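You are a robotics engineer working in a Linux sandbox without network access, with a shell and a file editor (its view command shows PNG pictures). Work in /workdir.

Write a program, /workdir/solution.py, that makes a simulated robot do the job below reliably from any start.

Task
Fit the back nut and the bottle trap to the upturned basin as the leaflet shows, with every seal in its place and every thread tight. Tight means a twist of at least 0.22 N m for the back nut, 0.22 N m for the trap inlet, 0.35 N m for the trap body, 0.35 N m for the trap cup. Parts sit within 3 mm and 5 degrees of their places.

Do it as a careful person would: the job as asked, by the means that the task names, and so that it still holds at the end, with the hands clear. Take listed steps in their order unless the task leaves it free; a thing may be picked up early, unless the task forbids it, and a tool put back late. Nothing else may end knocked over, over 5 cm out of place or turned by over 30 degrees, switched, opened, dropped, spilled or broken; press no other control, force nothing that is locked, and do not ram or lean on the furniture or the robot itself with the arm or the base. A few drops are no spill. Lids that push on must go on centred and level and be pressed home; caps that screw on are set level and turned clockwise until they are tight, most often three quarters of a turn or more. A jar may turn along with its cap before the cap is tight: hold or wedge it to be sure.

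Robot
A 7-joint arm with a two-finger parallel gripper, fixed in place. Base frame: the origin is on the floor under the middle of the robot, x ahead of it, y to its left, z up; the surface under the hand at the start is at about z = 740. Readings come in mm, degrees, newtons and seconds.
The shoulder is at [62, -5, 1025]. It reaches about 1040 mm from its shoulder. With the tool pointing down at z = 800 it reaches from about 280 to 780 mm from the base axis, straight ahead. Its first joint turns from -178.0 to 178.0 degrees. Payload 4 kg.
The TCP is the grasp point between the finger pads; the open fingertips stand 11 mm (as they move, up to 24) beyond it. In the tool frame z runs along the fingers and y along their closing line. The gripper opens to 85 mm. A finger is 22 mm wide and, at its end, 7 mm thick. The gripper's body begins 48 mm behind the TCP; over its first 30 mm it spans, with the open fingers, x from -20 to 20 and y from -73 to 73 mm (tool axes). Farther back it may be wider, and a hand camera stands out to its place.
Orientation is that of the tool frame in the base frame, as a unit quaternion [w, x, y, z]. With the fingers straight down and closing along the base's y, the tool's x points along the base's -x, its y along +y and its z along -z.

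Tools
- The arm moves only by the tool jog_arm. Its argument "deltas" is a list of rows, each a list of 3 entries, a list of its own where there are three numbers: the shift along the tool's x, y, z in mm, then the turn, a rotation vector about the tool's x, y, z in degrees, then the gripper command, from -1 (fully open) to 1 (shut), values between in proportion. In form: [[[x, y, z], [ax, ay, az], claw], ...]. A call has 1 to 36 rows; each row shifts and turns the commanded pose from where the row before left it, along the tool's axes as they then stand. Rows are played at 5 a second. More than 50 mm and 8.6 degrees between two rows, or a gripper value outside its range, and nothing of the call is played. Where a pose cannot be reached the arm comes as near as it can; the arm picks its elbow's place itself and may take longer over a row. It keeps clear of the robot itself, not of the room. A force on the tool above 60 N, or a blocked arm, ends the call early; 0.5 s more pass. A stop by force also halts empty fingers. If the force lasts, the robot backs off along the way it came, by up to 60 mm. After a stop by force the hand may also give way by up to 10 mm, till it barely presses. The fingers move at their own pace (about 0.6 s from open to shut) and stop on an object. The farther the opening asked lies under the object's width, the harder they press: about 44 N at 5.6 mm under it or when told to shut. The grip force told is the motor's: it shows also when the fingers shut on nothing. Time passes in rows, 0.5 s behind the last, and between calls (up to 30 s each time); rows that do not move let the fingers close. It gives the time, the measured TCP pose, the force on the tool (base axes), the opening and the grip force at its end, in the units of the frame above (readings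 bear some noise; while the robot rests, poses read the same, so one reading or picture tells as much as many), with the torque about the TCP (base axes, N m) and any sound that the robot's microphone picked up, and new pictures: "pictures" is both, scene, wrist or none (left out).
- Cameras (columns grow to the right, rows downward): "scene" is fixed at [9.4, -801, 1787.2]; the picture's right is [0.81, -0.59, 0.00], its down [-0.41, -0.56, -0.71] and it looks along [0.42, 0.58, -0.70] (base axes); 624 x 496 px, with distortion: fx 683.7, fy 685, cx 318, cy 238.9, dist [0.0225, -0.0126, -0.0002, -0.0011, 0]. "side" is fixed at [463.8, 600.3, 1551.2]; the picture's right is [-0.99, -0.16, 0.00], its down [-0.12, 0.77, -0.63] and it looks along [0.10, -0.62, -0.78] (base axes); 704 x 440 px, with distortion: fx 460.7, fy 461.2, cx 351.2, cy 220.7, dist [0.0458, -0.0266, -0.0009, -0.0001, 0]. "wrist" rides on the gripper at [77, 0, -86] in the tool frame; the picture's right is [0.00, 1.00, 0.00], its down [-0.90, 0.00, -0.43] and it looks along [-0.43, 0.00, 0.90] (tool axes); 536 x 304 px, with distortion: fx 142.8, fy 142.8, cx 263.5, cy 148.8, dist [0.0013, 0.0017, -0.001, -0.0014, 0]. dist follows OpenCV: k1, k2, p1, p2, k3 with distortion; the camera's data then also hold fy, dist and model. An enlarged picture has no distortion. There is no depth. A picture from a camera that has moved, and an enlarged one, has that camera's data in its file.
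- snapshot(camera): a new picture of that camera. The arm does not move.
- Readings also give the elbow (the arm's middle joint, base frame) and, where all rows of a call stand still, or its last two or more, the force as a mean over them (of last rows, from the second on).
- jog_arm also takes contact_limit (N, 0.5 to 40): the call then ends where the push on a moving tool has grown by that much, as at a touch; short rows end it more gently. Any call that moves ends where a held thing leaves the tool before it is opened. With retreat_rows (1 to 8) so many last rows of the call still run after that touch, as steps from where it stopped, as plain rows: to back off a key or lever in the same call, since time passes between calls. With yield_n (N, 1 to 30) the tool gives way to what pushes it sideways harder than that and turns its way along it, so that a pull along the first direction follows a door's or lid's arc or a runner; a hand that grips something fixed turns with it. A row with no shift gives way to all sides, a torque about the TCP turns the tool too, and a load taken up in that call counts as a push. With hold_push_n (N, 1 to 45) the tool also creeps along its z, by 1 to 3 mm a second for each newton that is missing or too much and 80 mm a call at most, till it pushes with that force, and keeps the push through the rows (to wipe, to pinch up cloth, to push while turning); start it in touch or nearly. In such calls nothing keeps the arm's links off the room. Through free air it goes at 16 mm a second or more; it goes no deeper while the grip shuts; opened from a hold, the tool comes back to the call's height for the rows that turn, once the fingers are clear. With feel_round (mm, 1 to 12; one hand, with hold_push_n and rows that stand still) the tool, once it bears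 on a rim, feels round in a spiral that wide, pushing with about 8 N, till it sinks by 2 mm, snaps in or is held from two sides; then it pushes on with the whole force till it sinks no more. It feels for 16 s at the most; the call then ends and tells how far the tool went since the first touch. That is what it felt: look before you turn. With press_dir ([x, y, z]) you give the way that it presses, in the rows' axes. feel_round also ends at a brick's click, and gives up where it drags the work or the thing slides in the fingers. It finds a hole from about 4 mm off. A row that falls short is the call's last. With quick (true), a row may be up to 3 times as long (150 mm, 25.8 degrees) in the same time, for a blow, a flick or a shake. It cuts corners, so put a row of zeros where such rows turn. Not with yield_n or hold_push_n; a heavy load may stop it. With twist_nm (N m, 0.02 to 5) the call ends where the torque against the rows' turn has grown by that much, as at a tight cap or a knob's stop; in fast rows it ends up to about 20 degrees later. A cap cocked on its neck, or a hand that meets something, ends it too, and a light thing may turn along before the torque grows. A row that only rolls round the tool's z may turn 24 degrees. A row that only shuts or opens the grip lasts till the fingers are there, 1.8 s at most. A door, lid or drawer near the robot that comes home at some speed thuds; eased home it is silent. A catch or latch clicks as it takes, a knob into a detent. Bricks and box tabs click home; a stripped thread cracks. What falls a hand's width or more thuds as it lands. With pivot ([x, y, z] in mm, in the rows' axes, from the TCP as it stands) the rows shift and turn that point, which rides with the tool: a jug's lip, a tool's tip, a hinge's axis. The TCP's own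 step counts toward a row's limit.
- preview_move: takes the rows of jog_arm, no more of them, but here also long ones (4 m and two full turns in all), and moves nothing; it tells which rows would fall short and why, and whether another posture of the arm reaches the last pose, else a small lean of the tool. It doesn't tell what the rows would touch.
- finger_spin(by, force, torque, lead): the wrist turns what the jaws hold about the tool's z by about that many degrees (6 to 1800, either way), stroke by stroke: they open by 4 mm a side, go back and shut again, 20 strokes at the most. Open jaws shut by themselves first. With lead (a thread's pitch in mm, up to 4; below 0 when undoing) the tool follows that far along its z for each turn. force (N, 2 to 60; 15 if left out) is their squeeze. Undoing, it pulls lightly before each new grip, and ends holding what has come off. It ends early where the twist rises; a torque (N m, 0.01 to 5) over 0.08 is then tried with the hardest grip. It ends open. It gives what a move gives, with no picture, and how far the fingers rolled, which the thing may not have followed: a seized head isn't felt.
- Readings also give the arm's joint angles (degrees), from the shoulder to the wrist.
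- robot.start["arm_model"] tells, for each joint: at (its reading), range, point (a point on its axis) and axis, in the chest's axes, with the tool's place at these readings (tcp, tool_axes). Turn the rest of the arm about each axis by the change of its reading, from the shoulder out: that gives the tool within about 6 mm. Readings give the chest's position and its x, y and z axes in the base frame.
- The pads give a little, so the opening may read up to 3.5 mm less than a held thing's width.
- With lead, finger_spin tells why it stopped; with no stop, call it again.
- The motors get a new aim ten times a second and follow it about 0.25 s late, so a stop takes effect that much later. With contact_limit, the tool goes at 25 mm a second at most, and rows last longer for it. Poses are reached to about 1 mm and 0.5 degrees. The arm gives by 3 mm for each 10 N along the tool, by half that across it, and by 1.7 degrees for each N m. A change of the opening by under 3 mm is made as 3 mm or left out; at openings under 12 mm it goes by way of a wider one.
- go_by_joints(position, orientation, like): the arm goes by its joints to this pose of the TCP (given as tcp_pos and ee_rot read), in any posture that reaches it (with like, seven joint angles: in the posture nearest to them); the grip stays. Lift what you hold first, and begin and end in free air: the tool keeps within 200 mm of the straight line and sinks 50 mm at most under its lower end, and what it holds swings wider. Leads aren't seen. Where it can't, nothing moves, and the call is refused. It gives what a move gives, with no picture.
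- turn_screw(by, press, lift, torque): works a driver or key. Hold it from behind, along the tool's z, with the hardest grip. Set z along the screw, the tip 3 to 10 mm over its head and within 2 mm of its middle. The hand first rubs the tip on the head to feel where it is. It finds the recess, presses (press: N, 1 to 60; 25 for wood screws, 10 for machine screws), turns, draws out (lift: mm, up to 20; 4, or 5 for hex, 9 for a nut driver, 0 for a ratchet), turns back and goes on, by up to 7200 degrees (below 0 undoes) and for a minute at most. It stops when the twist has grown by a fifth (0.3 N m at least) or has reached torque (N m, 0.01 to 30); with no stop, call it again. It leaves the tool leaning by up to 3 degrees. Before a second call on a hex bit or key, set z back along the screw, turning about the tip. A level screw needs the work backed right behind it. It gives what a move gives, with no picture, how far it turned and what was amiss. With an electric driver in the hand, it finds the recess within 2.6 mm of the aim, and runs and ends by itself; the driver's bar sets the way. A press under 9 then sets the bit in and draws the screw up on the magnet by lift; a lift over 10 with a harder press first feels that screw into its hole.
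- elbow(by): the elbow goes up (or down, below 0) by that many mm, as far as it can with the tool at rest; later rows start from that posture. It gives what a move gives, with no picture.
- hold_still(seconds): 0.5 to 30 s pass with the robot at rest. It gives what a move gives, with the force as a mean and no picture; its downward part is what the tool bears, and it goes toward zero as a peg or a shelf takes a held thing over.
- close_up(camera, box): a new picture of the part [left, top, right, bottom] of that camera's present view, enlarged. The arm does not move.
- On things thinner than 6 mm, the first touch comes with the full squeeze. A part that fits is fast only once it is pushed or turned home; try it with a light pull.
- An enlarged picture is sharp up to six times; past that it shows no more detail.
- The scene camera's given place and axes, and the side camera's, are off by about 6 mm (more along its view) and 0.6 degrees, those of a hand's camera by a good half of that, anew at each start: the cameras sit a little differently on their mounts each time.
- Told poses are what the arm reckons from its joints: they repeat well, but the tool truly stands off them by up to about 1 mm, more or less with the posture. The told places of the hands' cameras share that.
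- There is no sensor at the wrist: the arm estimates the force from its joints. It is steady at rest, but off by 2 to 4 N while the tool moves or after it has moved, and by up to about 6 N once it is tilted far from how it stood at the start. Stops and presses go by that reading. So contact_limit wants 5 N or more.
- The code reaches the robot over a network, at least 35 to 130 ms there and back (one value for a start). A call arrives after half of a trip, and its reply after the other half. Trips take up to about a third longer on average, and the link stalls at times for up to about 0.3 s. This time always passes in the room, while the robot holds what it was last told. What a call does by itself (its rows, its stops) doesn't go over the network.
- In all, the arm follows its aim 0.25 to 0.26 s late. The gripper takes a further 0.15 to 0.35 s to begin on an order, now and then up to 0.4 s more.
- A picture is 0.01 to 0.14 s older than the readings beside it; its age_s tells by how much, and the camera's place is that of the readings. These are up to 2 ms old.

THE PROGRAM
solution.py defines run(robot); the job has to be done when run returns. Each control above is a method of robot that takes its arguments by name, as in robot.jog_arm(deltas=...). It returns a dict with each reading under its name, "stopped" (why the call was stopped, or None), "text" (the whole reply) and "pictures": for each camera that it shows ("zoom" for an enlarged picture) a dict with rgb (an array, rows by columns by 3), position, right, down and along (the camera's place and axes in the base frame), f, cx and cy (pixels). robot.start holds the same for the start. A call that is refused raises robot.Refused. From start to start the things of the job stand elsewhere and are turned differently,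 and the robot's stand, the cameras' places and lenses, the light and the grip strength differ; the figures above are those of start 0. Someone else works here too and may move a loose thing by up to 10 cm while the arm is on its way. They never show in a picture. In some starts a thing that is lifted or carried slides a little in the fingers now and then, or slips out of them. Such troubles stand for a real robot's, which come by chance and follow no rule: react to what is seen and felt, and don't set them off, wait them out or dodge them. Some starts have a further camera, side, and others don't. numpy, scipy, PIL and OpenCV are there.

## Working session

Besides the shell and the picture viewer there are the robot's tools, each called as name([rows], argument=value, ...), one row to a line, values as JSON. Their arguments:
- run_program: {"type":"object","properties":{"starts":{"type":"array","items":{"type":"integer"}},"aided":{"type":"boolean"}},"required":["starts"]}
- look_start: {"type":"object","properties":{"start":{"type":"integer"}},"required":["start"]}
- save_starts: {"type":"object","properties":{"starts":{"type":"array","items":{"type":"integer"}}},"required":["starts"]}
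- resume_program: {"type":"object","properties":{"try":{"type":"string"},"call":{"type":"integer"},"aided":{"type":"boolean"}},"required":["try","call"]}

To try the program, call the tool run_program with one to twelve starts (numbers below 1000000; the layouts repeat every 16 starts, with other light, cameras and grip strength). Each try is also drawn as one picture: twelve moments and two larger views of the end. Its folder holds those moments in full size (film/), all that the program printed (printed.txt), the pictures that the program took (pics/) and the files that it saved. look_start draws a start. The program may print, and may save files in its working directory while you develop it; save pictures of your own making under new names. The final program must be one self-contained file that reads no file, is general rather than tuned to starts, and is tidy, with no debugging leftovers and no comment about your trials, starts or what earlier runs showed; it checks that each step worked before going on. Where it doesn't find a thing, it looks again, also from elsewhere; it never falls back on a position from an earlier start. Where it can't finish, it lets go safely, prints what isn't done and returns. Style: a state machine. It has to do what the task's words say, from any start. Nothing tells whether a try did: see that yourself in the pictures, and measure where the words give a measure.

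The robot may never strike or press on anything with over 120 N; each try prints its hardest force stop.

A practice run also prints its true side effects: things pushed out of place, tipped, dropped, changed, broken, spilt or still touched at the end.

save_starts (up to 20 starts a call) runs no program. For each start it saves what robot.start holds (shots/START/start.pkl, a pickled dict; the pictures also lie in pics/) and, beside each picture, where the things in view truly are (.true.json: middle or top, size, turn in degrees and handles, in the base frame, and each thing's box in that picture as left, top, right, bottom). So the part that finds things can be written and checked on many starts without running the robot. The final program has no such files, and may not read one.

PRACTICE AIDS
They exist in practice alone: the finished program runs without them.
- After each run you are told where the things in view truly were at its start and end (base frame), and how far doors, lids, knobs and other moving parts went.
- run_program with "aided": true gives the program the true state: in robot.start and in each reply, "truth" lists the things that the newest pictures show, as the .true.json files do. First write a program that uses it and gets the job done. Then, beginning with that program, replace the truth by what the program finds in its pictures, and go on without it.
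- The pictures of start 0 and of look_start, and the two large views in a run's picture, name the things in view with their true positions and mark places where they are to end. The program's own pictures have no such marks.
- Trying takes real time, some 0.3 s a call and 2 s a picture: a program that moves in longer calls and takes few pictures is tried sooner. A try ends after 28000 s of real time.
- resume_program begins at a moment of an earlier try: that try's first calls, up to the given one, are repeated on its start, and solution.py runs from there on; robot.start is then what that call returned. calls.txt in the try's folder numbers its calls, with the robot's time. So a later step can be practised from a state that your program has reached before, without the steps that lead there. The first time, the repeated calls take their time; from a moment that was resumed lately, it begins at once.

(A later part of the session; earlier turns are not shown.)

```bash
cd /workdir && cat src/e_*.py src/f_*.py
```

```text
# ---------------------------------------------------------------- the arm

SHOULDER = np.array([60.0, 0.0, 1025.0])
UPPER_ARM, FOREARM, HAND = 420.8, 314.4, 309.5
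JOINT_LIMITS = np.array([175, 126, 175, 145, 175, 117, 175])
STRETCH = 727.0
OPEN = 85.0


class Trouble(Exception):
    """A step did not go as it was meant to."""


def tip(width):
    """How far the fingertips stand beyond the TCP at an opening."""
    return 11 + 57.15 * (np.sqrt(1 - ((width / 2 - 5.4) / 57.15) ** 2) - 0.76)


def hand_balls(width):
    """The hand at an opening as balls (x, y, z, radius) in the tool frame, all but the fingers with a margin."""
    finger = [(x, 3.5, 0, 0) for x in (-11, 0, 11)]
    finger += [(x, 3.5, -z, 3.5) for x in (-7.5, 0, 7.5) for z in np.arange(3.5, 39, 7)]
    finger += [(x, y, z, radius) for side, y, z, radius in ((6, 8, -42, 10), (9, 20, -54, 14)) for x in (-side, side)]
    fingers = [np.multiply(np.add(finger, (0, width / 2, tip(width), 0)), (1, side, 1, 1)) for side in (-1, 1)]
    body = [(0, y, -70, 26) for y in range(-54, 55, 18)] + [(0, 0, -z, 53) for z in range(115, 330, 30)]
    return np.vstack([*fingers, body, (0, 0, -175, 82), (50, 0, -95, 35), (76, 0, -95, 35)])


def finger_blocks(width):
    return tuple(Block((-11, y, tip(width) - 45), (11, y + 7, tip(width))) for y in (width / 2, -width / 2 - 7))


def hand(yaw, lean=(0, 0, 0)):
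    """The tool pointing down with its camera towards yaw, then leant by a level rotation vector."""
    return turn(lean) @ turn(yaw * Z) @ np.diag([1, -1, -1])


def yaw_and_lean(R):
    lean = swing(-Z, R[:, 2])
    return heading(turn(-lean) @ R[:, 0]), lean


def posture(pose):
    """Joint angles with the elbow up, and the places of the elbow and the wrist."""
    def about(a, b, axis):
        return np.degrees(np.arctan2(np.linalg.det([a, b, axis]), a @ b))

    wrist = pose.p - HAND * pose.axis
    span = min(np.linalg.norm(wrist - SHOULDER), UPPER_ARM + FOREARM - 0.1)
    bearing = heading(wrist - SHOULDER)
    pitch = angle_between(Z, wrist - SHOULDER) - np.degrees(
        np.arccos(np.clip((UPPER_ARM ** 2 + span ** 2 - FOREARM ** 2) / (2 * UPPER_ARM * span), -1, 1)))
    elbow = SHOULDER + UPPER_ARM * (np.cos(np.radians(pitch)) * Z + np.sin(np.radians(pitch)) * towards(bearing))
    forearm = unit(wrist - elbow)
    hinge = unit(np.cross(forearm, pose.axis))
    return np.array([bearing, pitch, 0, angle_between(elbow - SHOULDER, forearm), about(towards(bearing + 90), hinge, -forearm),
                     angle_between(forearm, pose.axis), about(-hinge, pose.R[:, 1], -pose.axis)]), elbow, wrist


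def stretch(pose):
    return np.linalg.norm(pose.p - HAND * pose.axis - SHOULDER)


def strain(pose, margin=12):
    """How awkward a pose is for the arm; infinite within margin degrees of a joint's end or of a straight wrist."""
    if stretch(pose) > STRETCH + (6 if margin < 6 else 0):
        return np.inf
    joints = posture(pose)[0]
    if (np.abs(joints) > JOINT_LIMITS - margin).any() or joints[5] < 10 + margin or abs(joints[4]) > 125 - margin:
        return np.inf
    return (((180 - pose.tilt) / 35) ** 2 + (joints[4] / 90) ** 4 + (joints[6] / 130) ** 4
            + (max(stretch(pose) - 690, 0) / 50) ** 2)


def within_reach(pose):
    """The pose, drawn level towards the shoulder if it is too far out."""
    offset = pose.p - HAND * pose.axis - SHOULDER
    excess = np.linalg.norm(level(offset)) - np.sqrt((STRETCH - 2) ** 2 - offset[2] ** 2)
    return pose.moved(-max(excess, 0) * unit(level(offset)))


def between(start, end, step=40.0):
    """Poses on the way from start to end; the wrist rolls the way round that its joint allows."""
    (yaw, lean), (last_yaw, last_lean) = yaw_and_lean(start.R), yaw_and_lean(end.R)
    roll = wrap(last_yaw - yaw)
    if abs(roll) > 8:
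        roll += 360 * round((posture(end)[0][6] - posture(start)[0][6] - roll) / 360)
    count = 1 + int(max(np.linalg.norm(end.p - start.p) / step, np.hypot(roll, np.linalg.norm(last_lean - lean)) / 7.5))
    return [Pose(start.p + share * (end.p - start.p), hand(yaw + share * roll, lean + share * (last_lean - lean)))
            for share in np.arange(1, count + 1) / count]


class Arm:
    """Moves the tool, works the gripper and takes pictures with the hand camera."""

    def __init__(self, robot):
        self.robot = robot
        self.opening = OPEN
        self.correction = Pose()
        self.lost = False
        self.read(robot.start)
        self.lens = Picture(robot.start['pictures']['wrist'])
        self.mount = self.pose.inv @ self.lens.pose

    def read(self, reply):
        self.pose = Pose(reply['tcp_pos'], Rotation.from_quat(np.roll(reply['ee_rot'], -1)).as_matrix())
        self.width = reply['grip_width']
        self.lost = self.lost or 'left the tool' in (reply['stopped'] or '')
        return reply

    def holding(self, width):
        return not self.lost and abs(self.width - width) < 4.5

    def row(self, step):
        return [step.p.tolist(), Rotation.from_matrix(step.R).as_rotvec(degrees=True).tolist(), float(1 - 2 * self.opening / OPEN)]

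    def play(self, poses, **options):
        """Goes through closely spaced poses. Returns False if a touch ended the move early."""
        rows = [self.row(a.inv @ b) for a, b in zip([self.pose, *poses], poses)]
        for first in range(0, len(rows), 36):
            stopped = self.read(self.robot.jog_arm(deltas=rows[first:first + 36], **options))['stopped']
            if stopped and 'as much as was asked' in stopped:
                return False
            if stopped:
                raise Trouble(stopped)
        return True

    def move(self, *poses, step=40.0, **options):
        legs = zip([self.pose, *poses], poses)
        return self.play([pose for start, end in legs for pose in between(start, end, step)], **options)

    def settle(self, pose):
        """Takes out what is left of the way to a pose that the tool is close to."""
        for _ in range(3):
            if np.linalg.norm(pose.p - self.pose.p) < 0.45 and Rotation.from_matrix(pose.R @ self.pose.R.T).magnitude() < 0.005:
                break
            self.move(pose)

    def feel(self, pose, force=7):
        """Goes slowly towards a pose until it touches. Returns how far it fell short."""
        self.move(pose, step=3, contact_limit=force)
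        return np.linalg.norm(pose.p - self.pose.p)

    def grip(self, opening):
        if min(opening, OPEN) != self.opening:
            self.opening, self.lost = min(opening, OPEN), False
            self.read(self.robot.jog_arm(deltas=[self.row(Pose())]))

    def feel_round(self):
        """Presses down lightly and feels in a spiral for the hole."""
        down = (-self.pose.R[2]).tolist()
        self.read(self.robot.jog_arm(deltas=[self.row(Pose())] * 5, hold_push_n=8, feel_round=5, press_dir=down))

    def unwind(self, pose):
        """Goes by the joints to a pose in free air, with the elbow up."""
        self.read(self.robot.go_by_joints(position=pose.p.tolist(), like=posture(pose)[0].tolist(),
                                          orientation=np.roll(Rotation.from_matrix(pose.R).as_quat(), 1).tolist()))

    def spin(self, torque):
        """Screws on what is between the jaws. Returns the degrees turned and whether the torque was reached."""
        reply = self.read(self.robot.finger_spin(by=1440, force=20, torque=torque, lead=2.3))
        self.opening = min(self.width, OPEN)
        return abs(reply.get('fingers rolled', 0)), 'rose to the torque' in reply['text']

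    def picture(self, point, radius):
        """An enlarged picture of a ball."""
        balls = (self.pose @ self.mount).inv @ point + radius * np.vstack([np.eye(3), -np.eye(3)])
        uv = self.lens.project(self.lens.pose @ balls)
        size = np.array(self.lens.rgb.shape[1::-1])
        low, high = np.clip(uv.min(0), 0, size - 20), np.clip(uv.max(0), 20, size)
        return self.close_up([*low, *high])

    def wide_picture(self):
        """The middle of the half of the view in which the fingers do not show."""
        height, width = self.lens.rgb.shape[:2]
        return self.close_up([width / 4, 0, 3 * width / 4, height / 2 + 1])

    def close_up(self, box):
        shot = self.robot.close_up(camera='wrist', box=[int(edge) for edge in box])['pictures']['zoom']
        return Picture(shot, self.correction)


# ---------------------------------------------------------------- planning

CRUISE = 85.0
BEARINGS = range(0, 360, 15)


@dataclass(frozen=True)
class Grasp:
    """The tool's pose in a part's frame, and the openings with the part between the fingers and let go."""
    tool: Pose
    width: float
    opening: float
    cost: float = 0
    pinch: bool = False


def tool_at(anchor, closing, approach, width, depth=0.0, offset=0.0):
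    """The tool with anchor midway between its pads, depth behind the fingertips and offset along its x."""
    R = np.c_[np.cross(closing, approach), closing, approach]
    return Pose(anchor - R @ (offset, 0, tip(width) - depth), R)


def end_grasps(part, pitches, upturned=False):
    """Grasps over the top of a part, or over its foot, with the pads' lower corner at the grip level."""
    width = 23 if part.soft else part.grip_width
    over = Pose(part.height * Z, turn(180 * X)) if upturned else Pose()
    for bearing, pitch, room in itertools.product(BEARINGS, pitches, (16, 8)):
        offset = np.clip(0.6 * pitch, -6, 6)
        anchor = ((0 if upturned else part.grip_level) + (11 - abs(offset)) * np.sin(np.radians(abs(pitch)))) * Z
        tool = tool_at(anchor, towards(bearing), turn(pitch * towards(bearing)) @ -Z, width, offset=offset)
        yield Grasp(over @ tool, width, part.grip_width + room, (pitch / 40) ** 2 + 0.4 * (room < 16))


def side_grasps(part):
    """Grasps of a tall part from any side, round its middle or by its ends; the body is best held across its outlet."""
    if part is BODY:
        middle, span = OUTLET_LEVEL * Z, OUTLET_REACH + part.radius
        holds = [(bearing, middle + (OUTLET_REACH - span / 2) * X, span, 0) for bearing in (0, 180)]
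        holds += [(bearing, middle, 2 * part.radius, 1) for bearing in (90, 270)]
    else:
        holds = [(bearing, (12 * Z if part is INLET else part.middle), part.grip_width, 0) for bearing in BEARINGS]
    depths = {INLET: (9,), BODY: (16, 10)}.get(part, (16,))
    for (bearing, anchor, width, cost), pitch, depth in itertools.product(holds, range(-175, 180, 10), depths):
        tool = tool_at(anchor, towards(bearing), turn(pitch * towards(bearing)) @ -Z, width, depth)
        yield Grasp(tool, width, min(width + 14, OPEN), cost + (16 - depth) / 6)
    for bearing, side in itertools.product(BEARINGS, (-1, 1)):
        if part is not BODY or 30 < bearing < 330:
            yield Grasp(tool_at(part.middle, side * Z, -towards(bearing), part.height), part.height, part.height + 14, 2)


def wall_grasps(part, pose):
    """Pinches of a ring's wall, best where it stands highest."""
    inside = np.sqrt(part.bore ** 2 - 11 ** 2)
    radius, width = (part.radius + inside) / 2 - 0.1, part.radius - inside - 0.5
    for bearing, side, roll, pitch in itertools.product(BEARINGS, (-1, 1), range(-24, 25, 8), (-10, 0, 10)):
        outward = towards(bearing)
        anchor = radius * outward + part.pinch_level * Z
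        tool = tool_at(anchor, side * outward, -Z, 16).turned(pitch * outward, anchor).turned(roll * np.cross(Z, outward), anchor)
        yield Grasp(tool, width, width + 10, (roll / 30) ** 2 + (pitch / 8) ** 2 - 20 * (pose.R @ outward)[2], pinch=True)


def shifting_grasps(part, pose):
    """All the grasps that may serve to move a part from one place on the table to another."""
    if part.limp:
        return list(wall_grasps(part, pose))
    if part.flat:
        return [grasp for upturned in (False, True) for grasp in end_grasps(part, range(-60, 61, 12), upturned)]
    return list(end_grasps(part, range(-40, 41, 8)) if pose.tilt < 50 else side_grasps(part))


def carried(balls, poses):
    """The balls at each of the poses."""
    return np.vstack([np.c_[pose @ balls[:, :3], balls[:, 3]] for pose in poses])


def lowest(balls, pose):
    return ((pose @ balls[:, :3])[:, 2] - balls[:, 3]).min()


def approach(part, pose, grasp):
    """The tool's poses from which it goes in to take a part, and at which it takes it."""
    tool = pose @ grasp.tool
    top = (grasp.tool.inv @ part.skin)[:, 2].min()
    return tool.moved((top - tip(grasp.opening) - 22) * tool.axis), tool


def laden_balls(part, grasp):
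    points = grasp.tool.inv @ skin(part.solids, 9)
    return np.vstack([hand_balls(grasp.width), np.c_[points, np.zeros(len(points))]])


def cheapest(options, extra):
    """Of (cost, choice) pairs, the one whose cost plus extra(choice) is least; the choice is None if all are infinite."""
    least, best = np.inf, None
    for cost, choice in sorted(options, key=lambda option: option[0]):
        if cost >= least:
            break
        total = cost + extra(choice)
        if total < least:
            least, best = total, choice
    return least, best


class Planner:
    """Chooses poses and ways for the tool that the arm can reach and that keep clear of what is in the room."""

    def __init__(self, room, arm):
        self.room, self.arm = room, arm

    def crowding(self, balls, poses, without=()):
        """A cost for nearness to things at any of the poses; infinite where the hand or the forearm would hit one."""
        _, elbow, wrist = posture(poses[0])
        forearm = np.c_[np.linspace(wrist, elbow, 7), np.full(7, 65)]
        gaps = self.room.gaps(np.vstack([carried(balls, poses), forearm]), without)
        return np.inf if gaps.min() < -1.5 else np.sum(np.clip(1 - gaps[1:] / 12, 0, 2) ** 2)

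    def effort(self, pose):
        """The strain at a pose plus a little for the way there."""
        roll = wrap(yaw_and_lean(pose.R)[0] - yaw_and_lean(self.arm.pose.R)[0])
        return strain(pose) + abs(roll) / 400 + np.linalg.norm(pose.p - self.arm.pose.p) / 800

    def passable(self, start, end, balls, margin):
        poses = between(start, end, 20)
        rolls = [posture(pose)[0][[4, 6]] for pose in [start, *poses]]
        return (all(strain(pose, 2) < np.inf for pose in poses[1::2]) and np.abs(np.diff(rolls, axis=0)).max() < 60
                and self.room.gaps(carried(balls, poses)).min() > margin)

    def route(self, goal, balls):
        """The lowest way to a goal that goes up, across well over the table, and down."""
        ends = []
        for pose in (self.arm.pose, goal):
            margin = min(self.room.gaps(carried(balls, [pose])).min() - 2, 8)
            least = max(self.room.table + CRUISE - lowest(balls, pose), 0)
            raised = [(lift, within_reach(pose.moved((least + lift) * Z))) for lift in (0, 20, 50, 100, 150, 210)]
            ends.append([(lift, top) for lift, top in raised if self.passable(pose, top, balls, margin)])
        ways = [(a + b, [up, down, goal]) for (a, up), (b, down) in itertools.product(*ends)]
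        return cheapest(ways, lambda way: 0 if self.passable(way[0], way[1], balls, 10) else np.inf)[1]

    def views(self, point, count, distance=225, slant=30, without=()):
        """Tool poses from which the camera has a free sight of a point, from clearly different sides."""
        outward = np.cross(unit(level(point)), Z)
        turns = [hand(yaw, lean * outward) for yaw in range(0, 360, 30) for lean in (0, 15, 30)]
        options = []
        for steep, bearing in itertools.product((-15, 0, 10), range(0, 360, 30)):
            back = turn(bearing * Z) @ turn((slant + steep) * Y) @ Z
            rays = (point + 20 * spokes(20, 20))[:, None] + back * np.arange(35, distance, 10.0)[:, None]
            hidden = np.mean(np.any([gap(*body, rays) < 0 for body in self.room.bodies(without)], axis=(0, 2)))
            for R in turns:
                x, y, z = -back @ R
                if -0.38 * z < x < 0.18 * z and abs(y) < 1.1 * z:
                    pose = Pose(point + distance * back - R @ self.arm.mount.p, R)
                    options.append((self.effort(pose) + 6 * hidden + abs(steep) / 15, (pose, back)))
        balls, chosen = hand_balls(OPEN), []

        def extra(option):
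            pose, back = option
            gaps = self.room.gaps(carried(balls, [pose]))
            apart = min([angle_between(back, other) for _, other in chosen], default=90)
            return np.inf if gaps[0] < 70 or gaps.min() < 15 or apart < 20 else max(42 - apart, 0) / 8

        for _ in range(count):
            chosen += filter(None, [cheapest(options, extra)[1]])
        return [pose for pose, _ in chosen]

    def pick_up(self, part, pose, grasps, sequel):
        """The cost of the best of some grasps, and that grasp; sequel(grasp) is the cost of what has to follow."""
        def extra(grasp):
            hover, tool = approach(part, pose, grasp)
            if max(strain(hover), strain(tool.moved(25 * Z))) == np.inf:
                return np.inf
            way = [tool, Pose((tool.p + hover.p) / 2, tool.R), hover]
            cost = self.crowding(hand_balls(grasp.opening), way, [part]) + self.crowding(hand_balls(grasp.width), [tool], [part])
            return cost if cost == np.inf else cost + sequel(grasp)

        tools = [(grasp, pose @ grasp.tool) for grasp in grasps if (pose.R @ grasp.tool.axis)[2] < -0.42]
        return cheapest([(grasp.cost + self.effort(tool), grasp) for grasp, tool in tools], extra)

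    def put_on(self, part, grasp):
        """The tool's poses with a part just over the stack, and with it as far down as it is brought."""
        goal, top = self.room.goal(part), self.room.stack_top()
        end = Pose(level(goal.p) + (top - part.pinch_level if grasp.pinch else goal.p[2] + part.run_in) * Z, goal.R)
        options = []
        for yaw in (BODY_TURNS,) if part is BODY else BEARINGS:
            tool = end.turned(yaw * Z, end.p) @ grasp.tool
            hover = tool.moved((top + 13 - end.p[2]) * Z)
            options.append((self.effort(tool) + strain(hover), (hover, tool)))
        balls = hand_balls(grasp.opening)
        return cheapest(options, lambda poses: 0 if self.room.gaps(carried(balls, poses[1:])).min() > -6 else np.inf)[1]

    def free_spots(self, part, near):
        """A few places on the table with room round them and well within reach, the nearest first."""
        places = grid(self.room.basin.p, 480, 40).reshape(-1, 3)
        radius = np.linalg.norm(level(places), axis=1)
        places = places[(places[:, 0] > 410) & (radius > 480) & (radius < 690) & (np.abs(places[:, 1]) < 460)]
        spots = []
        for place in sorted(places, key=lambda place: np.linalg.norm(place - near)):
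            if (all(np.linalg.norm(place - spot) > 75 for spot in spots)
                    and self.room.gaps(np.array([[*(place + 20 * Z), 60]]), [part])[1:].min(initial=99) > 15):
                spots.append(place)
        return spots[:5]

    def put_down(self, part, grasp, spots, attitudes, sequel=lambda pose: 0):
        """The cost of setting a part on the table in the best of some attitudes, and its pose when it is let go."""
        balls, options = hand_balls(grasp.opening), []
        for (rank, spot), R in itertools.product(enumerate(spots), attitudes):
            pose = self.room.resting(part, R, spot)
            fall = max(self.room.table - 1 - lowest(balls, pose @ grasp.tool), 0)
            if (pose @ grasp.tool).tilt > 112 and fall < (35 if part.flat else 3):
                for turned in (pose.moved(fall * Z).turned(yaw * Z, spot) for yaw in BEARINGS):
                    options.append((strain(turned @ grasp.tool) + 0.25 * rank + fall / 15 + part.flat * pose.tilt / 30, turned))

        def extra(pose):
            tool = pose @ grasp.tool
            away = tool.moved(-50 * tool.axis)
            cost = self.crowding(balls, [tool, away], [part]) if strain(away) < np.inf else np.inf
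            return cost if cost == np.inf else cost + sequel(pose)

        return cheapest(options, extra)

    def grasp_to_fit(self, part):
        """A grasp with which a part can go straight onto the stack, or None."""
        pose = self.room.loose[part]
        if part.limp and not self.room.on_peg(part):
            grasps = wall_grasps(part, pose)
        else:
            grasps = end_grasps(part, (0,) if part is BODY else range(-24, 25, 8))
        return self.pick_up(part, pose, grasps, lambda grasp: 0 if self.put_on(part, grasp) else np.inf)[1]

    def grasp_to_shift(self, part):
        """A grasp with which a part can be set down upright, or else so that the next grasp can, and where it goes."""
        pose = self.room.loose[part]
        spots = self.free_spots(part, pose.p)
        raisings, onward = {}, {}

        def tipped(grasp, tilts):
            closing = grasp.tool.R[:, 1]
            turns = [turn(tilt * closing) for tilt in tilts if abs(closing[2]) < 0.1]
            return [R for R in turns if part is not BODY or R[2, 0] > -0.4]

        def raising(grasp):
            attitudes = [np.eye(3)] + (tipped(grasp, (-55, -40, 40, 55)) if part.flat else [])
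            return self.put_down(part, grasp, spots, attitudes)

        def raising_cost(grasp):
            key = (grasp.opening, *np.round([*grasp.tool.R[2], grasp.tool.p[2]], 2))
            return raisings[key] if key in raisings else raisings.setdefault(key, raising(grasp)[0])

        def onward_cost(place):
            key = tuple(np.round([*place.p / 100, *place.R.flat], 1))
            if key not in onward:
                onward[key] = self.pick_up(part, place, shifting_grasps(part, place), raising_cost)[0]
            return onward[key]

        def staging(grasp):
            attitudes = [pose.R] if part.flat or pose.tilt < 135 else tipped(grasp, (-90, 90))
            return self.put_down(part, grasp, spots[:3], attitudes, onward_cost)

        for step, cost in ((raising, raising_cost), (staging, lambda grasp: 0 if staging(grasp)[1] else np.inf)):
            best = self.pick_up(part, pose, shifting_grasps(part, pose), cost)[1]
            if best:
                return best, step(best)[1]
        raise Trouble('there is no way to take it')

    def scoop(self, part):
        """Tool poses that hook a finger under a thin ring's edge and push the ring up onto its peg."""
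        centre, rim = self.room.loose[part].p, part.radius - 2.3
        track = ((6, 30), (6, -3.5), (-1, -3.5), (-3.5, 1), (-7, 4.5), (-12, 5), (0, 30))
        options = []
        for bearing, side, lean in itertools.product(BEARINGS, (-1, 1), (28, 35, 42)):
            outward = towards(bearing)
            approach = turn(lean * np.cross(Z, outward)) @ -Z
            upward = np.cross(np.cross(Z, outward), approach)
            poses = [tool_at(centre + (rim + r) * outward + z * Z + 15 * upward, side * upward, approach, 30) for r, z in track]
            options.append((self.effort(poses[1]) + strain(poses[0]) + strain(poses[-2]) + abs(lean - 35) / 7, poses))
        balls = hand_balls(30)
        return cheapest(options, lambda poses: self.crowding(balls, [poses[1], poses[0], poses[-2]], [part]))[1]
```

```bash
cd /workdir && cat src/g_*.py
```

```text
# ---------------------------------------------------------------- the job

# Rounds of pictures over the table: the camera's distance from the base, its height over the table,
# its direction relative to outward, and the bearings at which it stops.
SURVEYS = ((630, 445, 90, (38, 16, -6, -26, -44)),
           (760, 400, 0, (-48, -28, -8, 12, 36)),
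           (520, 420, -90, (62, 42, 22, 2, -18, -38, -58)))

# Views of the waste stub: the camera's direction relative to outward, the tool's lean,
# and where the stub is from the camera in the tool's axes.
CALIBRATION_VIEWS = ((90, 0, (0, 0, 135)), (90, 0, (-50, 90, 200)), (30, 0, (-30, -70, 150)), (-30, 0, (-30, 70, 150)),
                     (-90, 0, (-50, -90, 200)), (-90, 0, (0, 0, 135)), (-90, 20, (0, 0, 150)))

TRIES_PER_PART = 20


class Job:
    """The state machine. Each state is a method that returns the next one, or None at the end."""

    def __init__(self, robot):
        self.robot, self.room, self.arm = robot, Room(), Arm(robot)
        self.planner = Planner(self.room, self.arm)
        self.grasp = None
        self.staging = None
        self.pictures = []
        self.calibrated = self.tight = False
        self.surveys = self.tries = 0

    def run(self):
        state = self.begin
        while state:
            try:
                state = state()
            except (Trouble, self.robot.Refused) as trouble:
                print(f'{self.part.name if self.part else "end"}: {state.__name__}: {trouble}')
                state = self.after_trouble(state)

    def after_trouble(self, state):
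        self.tries += 1
        if state == self.finish or self.tries > TRIES_PER_PART + 3:
            return self.report
        return self.let_go if state == self.set_down else self.recover

    @property
    def waiting(self):
        return [part for part in LEAFLET_ORDER if part not in self.room.fitted]

    @property
    def part(self):
        return next(iter(self.waiting), None)

    # ------------------------------------------------------------ helpers

    def travel(self, goal):
        balls = laden_balls(self.part, self.grasp) if self.grasp else hand_balls(self.arm.opening)
        way = self.planner.route(goal, balls)
        if not way:
            raise Trouble('there is no clear way')
        self.arm.move(*way)
        if np.linalg.norm(self.arm.pose.p - goal.p) > 12 or angle_between(self.arm.pose.axis, goal.axis) > 4:
            raise Trouble('the arm fell short')
        self.check_grip()

    def check_grip(self):
        if self.grasp and not self.arm.holding(self.grasp.width):
            raise Trouble('the fingers do not hold it')

    def look(self, point, radius, **options):
        """Close pictures of a point from three sides."""
        self.arm.grip(OPEN)
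        pictures = []
        for pose in self.planner.views(point, 3, without=self.waiting, **options):
            self.travel(pose)
            pictures.append(self.arm.picture(point, radius))
        return pictures

    def examine(self, part, place):
        """Looks at a place for a part; the tall parts are alike in colour, so they are told apart by shape."""
        pictures = self.look(place, 58 if part.flat else 68)
        if len(pictures) > 1:
            self.room.recognise([part] if part.flat else [other for other in self.waiting if not other.flat], pictures, place)

    def release(self):
        """Opens the fingers; a squashed seal is let out by steps, so that it does not spring away."""
        for opening in np.arange(self.arm.width + 4, self.part.grip_width + 3, 4) if self.part.soft else ():
            self.arm.grip(opening)
        self.arm.grip(self.grasp.opening)
        self.grasp = None

    def rise_clear(self, height):
        """Goes straight up until the fingertips are over a height."""
        rise = max(height + 12 - lowest(hand_balls(self.arm.width), self.arm.pose), 0)
        self.arm.move(within_reach(self.arm.pose.moved(rise * Z)), step=15)

    def over_stack(self, height, width, yaws=BEARINGS):
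        """The handiest upright pose on the stack's axis with the fingertips at a height."""
        anchor = level(self.room.basin.p) + height * Z
        return min((tool_at(anchor, towards(yaw), -Z, width) for yaw in yaws), key=self.planner.effort)

    def reach_down(self, height, opening, bearing):
        """Lowers the fingers astride the stack, along a bearing, until they touch or their tips are at a height."""
        self.arm.grip(opening)
        tool = self.over_stack(height, opening, (bearing, bearing + 180))
        hover = tool.moved((self.room.stack_top() + 20 - height) * Z)
        self.travel(hover)
        self.arm.settle(hover)
        self.arm.feel(tool, 10)

    # ------------------------------------------------------------ states: getting to know the room

    def begin(self):
        self.arm.grip(OPEN)
        self.arm.unwind(Pose(500 * towards(20) + (self.room.table + 360) * Z, hand(110)))
        return self.survey

    def survey(self):
        """Takes a round of pictures, another round each time, and finds the large things in them."""
        radius, height, yaw, bearings = SURVEYS[self.surveys % len(SURVEYS)]
        self.surveys += 1
        self.arm.grip(OPEN)
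        self.pictures = []
        for bearing in bearings:
            R = hand(bearing + yaw)
            self.travel(within_reach(Pose(radius * towards(bearing) + (self.room.table + height) * Z - R @ self.arm.mount.p, R)))
            self.pictures.append(self.arm.wide_picture())
        if self.calibrated:
            return self.search
        self.room.find_basin(self.pictures)
        if self.room.basin:
            self.room.find_leaflet(self.pictures)
        if not self.room.leaflet:
            raise Trouble('the basin and the leaflet are not in the pictures')
        return self.calibrate

    def calibrate(self):
        """Finds the waste stub exactly, and with it how the camera sits on its mount."""
        top = self.room.basin.p + STUB_TOP * Z
        pictures, sightings = [], []
        for yaw, lean, offset in CALIBRATION_VIEWS:
            R = hand(heading(top) + yaw, lean * np.cross(unit(level(top)), Z))
            self.travel(within_reach(Pose(top - R @ (offset + self.arm.mount.p), R)))
            picture = self.arm.picture(top, 38)
            shifts = grid(np.zeros(3), 14, 1.2) + np.arange(-12, 13, 4)[:, None, None, None] * Z
            pose, share = best_fit(STUB_BORE, search(STUB_BORE, [Pose(top)], [picture], shifts, 1.2, 2), [picture],
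                                   UPRIGHT, (2, 1.2, 0.8, 0.6), 1.5)
            if share > 0.4:
                pictures.append(picture)
                sightings.append(pose.p)
        if len(pictures) < 5:
            raise Trouble('the waste stub is not clear in the pictures')
        top = calibrate(pictures, sightings, top[2])[0]
        top, correction, misfit = calibrate(pictures, sightings, self.touch_stub(top))
        if misfit > 0.7:
            raise Trouble('the views of the waste stub do not agree')
        self.arm.correction, self.room.table, self.calibrated = correction, top[2] - STUB_TOP, True
        self.room.basin = Pose(top - STUB_TOP * Z, self.room.basin.R)
        for picture in self.pictures:
            picture.pose = picture.pose @ correction
        self.room.find_leaflet(self.pictures)
        return self.search

    def touch_stub(self, top):
        """The height of the stub's rim, by a touch with both fingertips."""
        self.arm.grip(32)
        hover = tool_at(top + 12 * Z, unit(level(top)), -Z, 32)
        hover = min((hover, hover.turned(180 * Z, hover.p)), key=self.planner.effort)
        self.travel(hover)
        self.arm.settle(hover)
        short = self.arm.feel(hover.moved(-22 * Z))
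        height = self.arm.pose.p[2] - tip(self.arm.width)
        self.arm.move(hover)
        if not 2 < short < 18:
            raise Trouble('the waste stub is not where it was seen')
        return height

    def search(self):
        """Takes a close look at the likely places of each part whose place is not known."""
        self.room.find_board(self.pictures)
        seen = []
        for part in sorted(self.waiting, key=lambda part: not part.flat):
            if part not in self.room.loose:
                for place in self.room.likely_places(part, self.pictures)[:5]:
                    if part.flat or all(np.linalg.norm(place - other) > 30 for other in seen):
                        self.examine(part, place)
                        seen += [] if part.flat else [place]
                    if part in self.room.loose:
                        break
        if self.part in self.room.loose:
            return self.find
        self.tries += 2
        return self.check if self.tries <= TRIES_PER_PART else self.finish

    # ------------------------------------------------------------ states: taking a part

    def find(self):
        """Looks afresh at the place where the part was last known to be."""
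        if self.tries > TRIES_PER_PART:
            return self.finish
        if self.part in self.room.loose:
            self.examine(self.part, self.room.loose.pop(self.part) @ self.part.middle)
        if self.part not in self.room.loose:
            return self.survey
        return self.unseat if self.part.thin and self.room.on_peg(self.part) else self.pick

    def unseat(self):
        """A limp seal on its peg offers no hold, so a fingertip first lifts one side onto the peg."""
        poses = self.planner.scoop(self.part)
        if not poses:
            raise Trouble('there is no room to lift its edge')
        self.arm.grip(30)
        self.travel(poses[0])
        self.arm.settle(poses[0])
        if self.arm.feel(poses[1]) > 3:
            raise Trouble('the finger met something on the way down')
        self.arm.settle(poses[1])
        self.arm.move(*poses[2:-1], step=1.5)
        self.arm.move(poses[-1], step=15)
        self.tries += 1
        return self.find

    def pick(self):
        part = self.part
        grasp, self.staging = self.planner.grasp_to_fit(part), None
        if not grasp:
            grasp, self.staging = self.planner.grasp_to_shift(part)
        self.arm.grip(grasp.opening)
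        self.travel(approach(part, self.room.loose[part], grasp)[0])
        picture = self.arm.picture(self.room.loose[part] @ part.middle, 52)
        if not self.room.confirm(part, picture, self.arm.pose, self.arm.width):
            raise Trouble('it is no longer where it was seen')
        hover, tool = approach(part, self.room.loose[part], grasp)
        self.arm.settle(hover)
        if self.arm.feel(tool.moved(-Z if part.height < 6 else 0 * Z), 8) > 3.5:
            self.arm.move(hover, step=15)
            raise Trouble('the fingers met something on the way in')
        self.arm.grip(grasp.width if part.soft else 0)
        self.grasp, self.tight = grasp, False
        del self.room.loose[part]
        self.check_grip()
        self.arm.move(self.arm.pose.moved(25 * Z), step=8)
        self.check_grip()
        return self.set_down if self.staging else self.carry

    def set_down(self):
        """Puts the held part on the table: as planned, or upright at the nearest free spot."""
        part = self.part
        pose = self.staging or self.planner.put_down(part, self.grasp, self.planner.free_spots(part, self.arm.pose.p), [np.eye(3)])[1]
        if not pose:
            raise Trouble('there is no place to set it down')
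        tool = pose @ self.grasp.tool
        self.travel(tool.moved(18 * Z))
        self.arm.settle(tool.moved(18 * Z))
        self.arm.feel(tool.moved(-4 * Z), 6)
        self.release()
        self.room.loose[part] = pose
        self.arm.move(self.arm.pose.moved(-50 * tool.axis), step=15)
        self.tries += 1
        return self.find

    # ------------------------------------------------------------ states: fitting a part

    def carry(self):
        """Brings the part over the stack and looks how it sits in the fingers now."""
        self.travel(self.poses_on_stack()[0])
        self.arm.settle(self.poses_on_stack()[0])
        held = self.arm.pose @ self.grasp.tool.inv
        picture = self.arm.picture(held @ self.part.middle, 45)
        held = self.room.in_hand(self.part, held, picture, self.arm.pose, self.arm.width)
        if not held:
            raise Trouble('it is not seen in the fingers')
        self.grasp = replace(self.grasp, tool=held.inv @ self.arm.pose)
        return self.place

    def poses_on_stack(self):
        poses = self.planner.put_on(self.part, self.grasp)
        if not poses:
            raise Trouble('it cannot be put on as it is held')
        return poses

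    def place(self):
        """Lowers the part until it bears, and lets go. One that stops short is helped to find its way by feel."""
        part = self.part
        hover, tool = self.poses_on_stack()
        if self.grasp.pinch:
            slack = part.pinch_level / 2 or np.inf
        else:
            slack = 10 if part.flat and not part.torque else 3.5
        self.arm.move(hover, step=10)
        self.arm.settle(hover)
        self.arm.feel(tool.moved(-3 * Z))
        if self.arm.pose.p[2] > tool.p[2] + slack:
            self.arm.feel_round()
            self.arm.feel(tool.moved(-3 * Z))
        if self.arm.pose.p[2] > tool.p[2] + slack and not self.grasp.pinch:
            self.arm.move(self.arm.pose.moved((hover.p[2] - self.arm.pose.p[2]) * Z), step=8)
            self.tries += 1
            return self.carry if self.tries % 3 else self.recover
        self.release()
        if part.torque:
            return self.tighten
        self.rise_clear(self.room.stack_top() + part.height)
        return self.check

    def tighten(self):
        part = self.part
        foot = self.room.goal(part).p[2] + part.run_in
        self.arm.grip(part.grip_width + 14)
        tool = self.over_stack(foot + part.grip_level, part.grip_width)
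        if np.linalg.norm(level(self.arm.pose.p - tool.p)) > 20:
            self.travel(tool.moved(35 * Z))
        self.arm.move(tool, step=8)
        self.arm.settle(tool)
        turned = 0
        for _ in range(4):
            degrees, self.tight = self.arm.spin(part.torque)
            turned += degrees
            if self.tight or turned > 1800:
                break
        self.arm.grip(part.grip_width + 14)
        self.rise_clear(foot + part.height)
        self.tries += not self.tight
        return self.check

    def check(self):
        """Looks at the stack to see whether the part is on it, and how."""
        part, goal = self.part, self.room.goal(self.part)
        pose = self.room.on_stack(part, self.look(goal @ part.middle + 10 * Z, 55, distance=200, slant=40))
        if pose is None:
            return self.survey
        offset, proud = np.linalg.norm(level(pose.p - goal.p)), pose.p[2] - goal.p[2]
        centred = offset < 3 and pose.tilt < 5
        if centred and proud < 2.8 and (self.tight or not part.torque):
            self.room.fitted[part] = goal
            self.tight, self.tries, self.surveys = False, 0, 0
            return self.find if self.part else self.finish
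        self.tries += 1
        self.room.loose[part] = pose
        if self.tries > TRIES_PER_PART:
            return self.finish
        if centred and part.torque and proud < part.run_in + 3:
            del self.room.loose[part]
            return self.tighten
        if part.torque or not part.flat or pose.tilt > 50 or offset > 14:
            return self.pick
        return self.press if offset < 2 or self.tries % 2 else self.centre

    def centre(self):
        """Centres a ring that lies askew on the stack by closing the fingers round it."""
        part = self.part
        pose = self.room.loose.pop(part)
        height = max((pose @ part.skin)[:, 2].min() - 3, self.room.goal(part).p[2] + 1)
        self.reach_down(height, 2 * part.radius + 26, heading(pose.p - self.room.basin.p))
        for opening in (8, 4, 0, 10):
            self.arm.grip(2 * part.radius + opening)
        self.rise_clear(self.room.stack_top() + part.height)
        return self.check

    def press(self):
        """Pushes down the high side of a ring that has jammed on its way down."""
        part = self.part
        pose = self.room.loose.pop(part)
        self.reach_down(self.room.goal(part).p[2] + part.height, 2 * part.bore - 8, heading(pose.axis))
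        self.rise_clear(self.room.stack_top() + part.height)
        return self.check

    # ------------------------------------------------------------ states: troubles and the end

    def recover(self):
        """After a trouble: what is still held is set down; what is not is looked for."""
        if self.grasp and self.arm.holding(self.grasp.width):
            self.staging = None
            return self.set_down
        return self.let_go

    def let_go(self):
        lost = self.grasp and self.arm.pose @ self.grasp.tool.inv @ self.part.middle
        self.arm.grip(self.grasp.opening if self.grasp else self.arm.width + 6)
        self.grasp = None
        self.arm.move(within_reach(self.arm.pose.moved(-40 * self.arm.pose.axis)), step=15)
        if not self.calibrated:
            return self.survey if self.tries <= TRIES_PER_PART else self.finish
        if lost is None:
            return self.find
        if np.linalg.norm(level(lost - self.room.basin.p)) < 45:
            return self.check
        self.room.loose[self.part] = self.room.resting(self.part, np.eye(3), lost)
        return self.find

    def finish(self):
        bearing = heading(self.arm.pose.p)
        self.travel(Pose(450 * towards(bearing) + (self.room.table + 340) * Z, hand(bearing + 90)))
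        return self.report

    def report(self):
        print('Not done: ' + ', '.join(part.name for part in self.waiting) if self.waiting else 'The trap is fitted.')


def run(robot):
    Job(robot).run()
```

```bash
cd /workdir && cat dev/tail.py dev/ed.py dev/t29.py dev/an.py dev/lg
```

```text
# ================= DEV ONLY =================
import pickle as _pk, time as _t, builtins as _b
np.set_printoptions(precision=1, suppress=True, linewidth=200)
_N = {BLACK:'thick black washer'}
class _Spy:
    def __init__(s, r): s.r = r; s.n = 0; s.truth = {}; s.clock = 0; s.note(r.start); s.start = r.start; s.Refused = r.Refused
    def note(s, x):
        for t in x.get('truth') or []: s.truth[t['name']] = t
        s.clock = x.get('clock', s.clock); return x
    def __getattr__(s, k):
        def f(**kw):
            x = getattr(s.r, k)(**kw); s.n += 1
            ex = [l for l in x['text'].split('\n') if l.startswith(('heard', 'out of reach', 'fingers rolled', 'felt', 'feel')) or (l.startswith('stopped') and 'as much as was asked' not in l)]
            if ex or 'feel_round' in kw: _log('     !', k, 'FEELROUND' if 'feel_round' in kw else '', [l[:110] for l in ex])
            return s.note(x)
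        return f
_F = open('log.txt', 'w'); _S = []; _K = [0]
def _log(*a): _b.print(*a, file=_F, flush=True)
def print(*a): _log('  >>', *a); _b.print('#%d' % _S[0].n, str(a[0])[:100])
def _short(p): return p.name.replace('trap ', '').replace('back ', '').replace('dip ', '').split()[0] if p else '-'
def _err(part, pose):
    t = _S[0].truth.get(_N.get(part, part.name))
    if t is None or pose is None: return ''
    pts = pose @ part.skin; m = pose @ part.middle + (11.3 * pose.R[:, 0] if part is BODY else 0)
    return 'err%s tilt%.0f/%d' % (m - t['centre'], pose.tilt, t['tilt']) + (' yaw%.0f/%d' % (heading(pose.R[:, 0]), t['yaw']) if part is BODY else '')
def _save(tag, pics, part=None, pose=None, screens=(), **extra):
    _K[0] += 1; name = 'z%03d_%s' % (_K[0], tag); ims = []
    for p in pics:
        im = p.rgb[:, :, ::-1].copy()
        if pose is not None:
            for u, v in p.project(outline(part.solids, pose, p.pose.p, 2, screens)[0]):
                if 1 <= u < im.shape[1] - 1 and 1 <= v < im.shape[0] - 1: im[int(v + .5), int(u + .5)] = (0, 255, 255)
        ims.append(im)
    if ims: cv2.imwrite(name + '.jpg', np.hstack(ims), [1, 93])
    enc = lambda q: None if q is None else (q.p, q.R)
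    R = _S[1].room
    _pk.dump(dict(pics=[dict(rgb=p.rgb, position=p.pose.p, right=p.pose.R[:, 0], down=p.pose.R[:, 1], along=p.pose.R[:, 2], f=p.f, cx=p.centre[0], cy=p.centre[1]) for p in pics],
        part=part and part.name, pose=enc(pose), truth=dict(_S[0].truth), tool=enc(_S[1].arm.pose), width=_S[1].arm.width,
        room=dict(table=R.table, white=R.white, basin=enc(R.basin), leaflet=enc(R.leaflet), board=enc(R.board), loose={p.name: enc(q) for p, q in R.loose.items()}, fitted={p.name: enc(q) for p, q in R.fitted.items()}),
        **{k: enc(v) if isinstance(v, Pose) else v for k, v in extra.items()}), open(name + '.pkl', 'wb'))
    return name[:4]
def _wrap(cls, name, after):
    f = getattr(cls, name)
    def g(self, *a, **k):
        before = dict(self.loose) if cls is Room else None
        r = f(self, *a, **k); after(self, r, before, *a, **k); return r
    setattr(cls, name, g)
def _fs(tool, w): return [(finger_blocks(w), tool)]
def _sh(R, part, pose, pics, screens=None): return -1 if pose is None else even_support(part.solids, pose, pics, R.stack([part]))[0] if screens is None else support(part.solids, pose, pics, 2, screens)
_wrap(Room, 'recognise', lambda R, r, b, parts, pics, place: _log('   ', _save('rec_' + _short(r or parts[0]), pics, r, R.loose.get(r), place=place, parts=[p.name for p in parts]), 'recognise', _short(r), place if r is None else R.loose[r].p, r and '%.2f' % _sh(R, r, R.loose[r], pics), r and _err(r, R.loose[r])))
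_wrap(Room, 'confirm', lambda R, r, b, part, pic, tool, w: _log('   ', _save('con_' + _short(part), [pic], part, R.loose[part], _fs(tool, w), before=b[part]), 'confirm', r, R.loose[part].p - b[part].p, '%.2f' % _sh(R, part, R.loose[part], [pic], _fs(tool, w)), _err(part, R.loose[part])))
_wrap(Room, 'in_hand', lambda R, r, b, part, ex, pic, tool, w: _log('   ', _save('hand_' + _short(part), [pic], part, r, _fs(tool, w), expected=ex), 'in_hand', r and (r @ part.middle - ex @ part.middle) @ tool.R, r and swing(ex.axis, r.axis) @ tool.R, '%.2f' % (_sh(R, part, r, [pic.widened(38.8 / w)], _fs(tool, 38.8)) if part.soft else _sh(R, part, r, [pic], _fs(tool, w))), _err(part, r), 'exp', _err(part, ex)))
_wrap(Room, 'on_stack', lambda R, r, b, part, pics: _log('   ', _save('chk_' + _short(part), pics, part, r, R.stack([part])), 'on_stack', r and r.p - R.goal(part).p, '%.2f' % _sh(R, part, r, pics), _err(part, r or R.goal(part))))
_wrap(Room, 'find_board', lambda R, r, b, pics: _log('   ', _save('sur', pics), 'board', R.board and R.board.p))
_wrap(Arm, 'feel', lambda A, r, b, pose, *a: _log('    feel left', pose.p - A.pose.p))
def _gl(P, g, part, to=None): _log('    grasp', g and 'pitch %d open %d lean %.0f' % (180 - g.tool.tilt, g.opening, 180 - (P.room.loose[part] @ g.tool).tilt), to and '-> %s tilt %.0f lean %.0f' % (to.p, to.tilt, 180 - (to @ g.tool).tilt) or '')
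_wrap(Planner, 'grasp_to_fit', lambda P, r, b, part: _gl(P, r, part))
_wrap(Planner, 'grasp_to_shift', lambda P, r, b, part: _gl(P, r[0], part, r[1]))
_cal = calibrate
def calibrate(*a):
    r = _cal(*a); _log('    cal', len(a[0]), r[0], r[1].p, Rotation.from_matrix(r[1].R).as_rotvec(degrees=True), '%.2f' % r[2]); return r
def _state(name):
    f = getattr(Job, name)
    def g(self):
        _log('#%d t%.0f %s %s w%.1f tries%d' % (_S[0].n, _S[0].clock, name.upper(), _short(self.part), self.arm.width, self.tries))
        R = self.room; enc = lambda q: None if q is None else (q.p.tolist(), q.R.tolist())
        if name == 'find': _log('STATE', _S[0].n, repr(dict(table=float(R.table), white=R.white.tolist(), basin=enc(R.basin), leaflet=enc(R.leaflet), board=enc(R.board), corr=enc(self.arm.correction), opening=float(self.arm.opening), loose={p.name: enc(q) for p, q in R.loose.items()}, fitted=len(R.fitted))))
        return f(self)
    g.__name__ = name; setattr(Job, name, g)
for _n in 'begin survey calibrate search find unseat pick set_down carry place tighten check centre press recover let_go finish'.split(): _state(_n)
RESUME = None
def run(robot):
    _S[:] = [_Spy(robot)]
    if 'wrist' not in robot.start['pictures']: _S[0].start = dict(robot.start, pictures=robot.snapshot(camera='wrist')['pictures'])
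    job = Job(_S[0]); _S.append(job); t0 = _t.process_time()
    if RESUME:
        n, d, first = RESUME; _S[0].n += n; R = job.room; dec = lambda q: q and Pose(*q)
        R.table, R.white, R.basin, R.leaflet, R.board = d['table'], np.array(d['white']), dec(d['basin']), dec(d['leaflet']), dec(d['board'])
        R.loose = {p: dec(d['loose'][p.name]) for p in LEAFLET_ORDER if p.name in d['loose']}; R.fitted = {p: R.goal(p) for p in LEAFLET_ORDER[:d['fitted']]}
        job.arm.correction, job.arm.opening, job.calibrated, job.begin = dec(d['corr']), min(job.arm.width, 85) if first != 'find' else d['opening'], True, getattr(job, first)
    try: job.run()
    except Exception:
        import traceback; _log(traceback.format_exc()); _b.print(traceback.format_exc()[-900:])
    _b.print('calls', _S[0].n, 'clock %.0f cpu %.0f' % (_S[0].clock, _t.process_time() - t0))
def sub(f,a,b):
    import glob
    f=glob.glob('/workdir/src/%s_*.py'%f)[0] if len(f)==1 else f
    s=open(f).read(); assert s.count(a)==1,(f,a,s.count(a)); open(f,'w').write(s.replace(a,b))
def between(f,a,b,new):
    import glob
    f=glob.glob('/workdir/src/%s_*.py'%f)[0] if len(f)==1 else f
    s=open(f).read(); assert s.count(a)==1,(f,a,s.count(a)); i=s.index(a); j=s.index(b,i+1) if b else len(s); open(f,'w').write(s[:i]+new+s[j:])
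exec(open('/workdir/dev/vt.py').read())
class A: pass
def chain(r,a,part):
    pl=Planner(r,a); o=''; t0=time.time()
    for k in range(4):
        q=r.loose[part]; g=pl.grasp_to_fit(part)
        if g: o+=' fit'; break
        try: g,to=pl.grasp_to_shift(part)
        except Trouble: o+=' NOWAY'; break
        o+=' [w%d l%d -> t%d l%d z%d]'%(g.width,180-(q@g.tool).tilt,to.tilt,180-(to@g.tool).tilt,(to@part.skin)[:,2].min()-r.table)
        r.loose[part]=r.resting(part,np.eye(3),to@part.middle) if part.flat and to.tilt<60 else to
    return o+' %.0fs'%(time.time()-t0)
if __name__=='__main__':
  for z in ('042','049','051','053','058','060','062'):
    d,r,P=zload(glob.glob('/workdir/runs/037_start0/z%s*.pkl'%z)[0]); a=A(); a.pose=d['tool']
    print(z,chain(r,a,BODY),flush=True)
  for part,R in ((BODY,turn(180*X)),(CUP,turn(180*X)),(CUP,turn(90*X)),(INLET,turn(180*X)),(INLET,turn(90*Y)),(DIP,turn(90*Y)),(NUT,turn(180*X)),(BLUE,turn(180*X)),(BLACK,np.eye(3))):
    d,r,P=zload(glob.glob('/workdir/runs/037_start0/z042*.pkl')[0]); r.loose.pop(BODY); r.fitted={p:r.goal(p) for p in LEAFLET_ORDER[:LEAFLET_ORDER.index(part)]}
    r.loose[part]=r.resting(part,R,np.array([640,-330,740.])); print(part.name,r.loose[part].tilt.round(),chain(r,a,part),flush=True)
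import sys,re,glob
# short digest of logs: only what is out of the ordinary
for pat in sys.argv[1:]:
  for f in sorted(glob.glob('/workdir/runs/%s*/log.txt'%pat)):
    print('==',f.split('/')[-2]); seq=[]; last=None
    for l in open(f):
        l=l.rstrip()
        if l.startswith('STATE'): continue
        m=re.match(r'#(\d+) t(\d+) (\w+) (\S+)',l)
        if m:
            if m[4]!=last: seq.append('\n %s#%s'%(m[4],m[1])); last=m[4]
            seq.append({'FIND':'f','PICK':'p','CARRY':'c','PLACE':'pl','CHECK':'k','TIGHTEN':'T','UNSEAT':'u','SET_DOWN':'sd'}.get(m[3],m[3])); continue
        z=re.search(r'z\d+',l); z=z[0] if z else ''
        if '>>' in l: seq.append('{%s}'%l.split(': ',2)[-1][:60].strip())
        elif 'finger_spin' in l: seq.append(''.join(re.findall(r'rolled: (\d+)',l))+('!' if 'rose' in l else '')+('' if 'rose' in l or 'stopped' not in l else '{%s}'%l.split('stopped')[1][:40]))
        elif 'heard' in l: seq.append('{%s}'%l[l.index('heard'):][:40])
        elif "FEELROUND" in l or "! jog_arm []" in l: seq.append('FEELROUND')
        elif ' cal ' in l:
            if float(l.split()[-1])>.4: seq.append('cal%s'%l.split()[-1])
        elif 'recognise -' in l: seq.append('(%s none)'%z)
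        elif 'on_stack None' in l: seq.append('(%s None)'%z)
        elif 'Traceback' in l or 'Error' in l: seq.append(l)
        else:
            e=re.search(r'err\[([^\]]*)\] tilt(\d+)/(\d+)',l)
            if e:
                v=[float(x) for x in e[1].split()]
                if max(map(abs,v))>2.2 or 5<abs(int(e[2])-int(e[3]))<175: seq.append('(%s %s err%s t%s/%s)'%(z,l.split()[1][:3],v,e[2],e[3]))
                if 'in_hand' in l:
                    s=[float(x) for x in re.search(r'in_hand \[([^\]]*)\]',l)[1].split()]
                    if max(map(abs,s))>3: seq.append('(%s slid%s)'%(z,s))
                if 'on_stack' in l and 'yaw' in l: seq.append(re.search(r'yaw\S+',l)[0])
    print(' '.join(seq))
#!/bin/bash
grep -v "^STATE" /workdir/runs/$1/log.txt | cut -c1-${2:-190}
```

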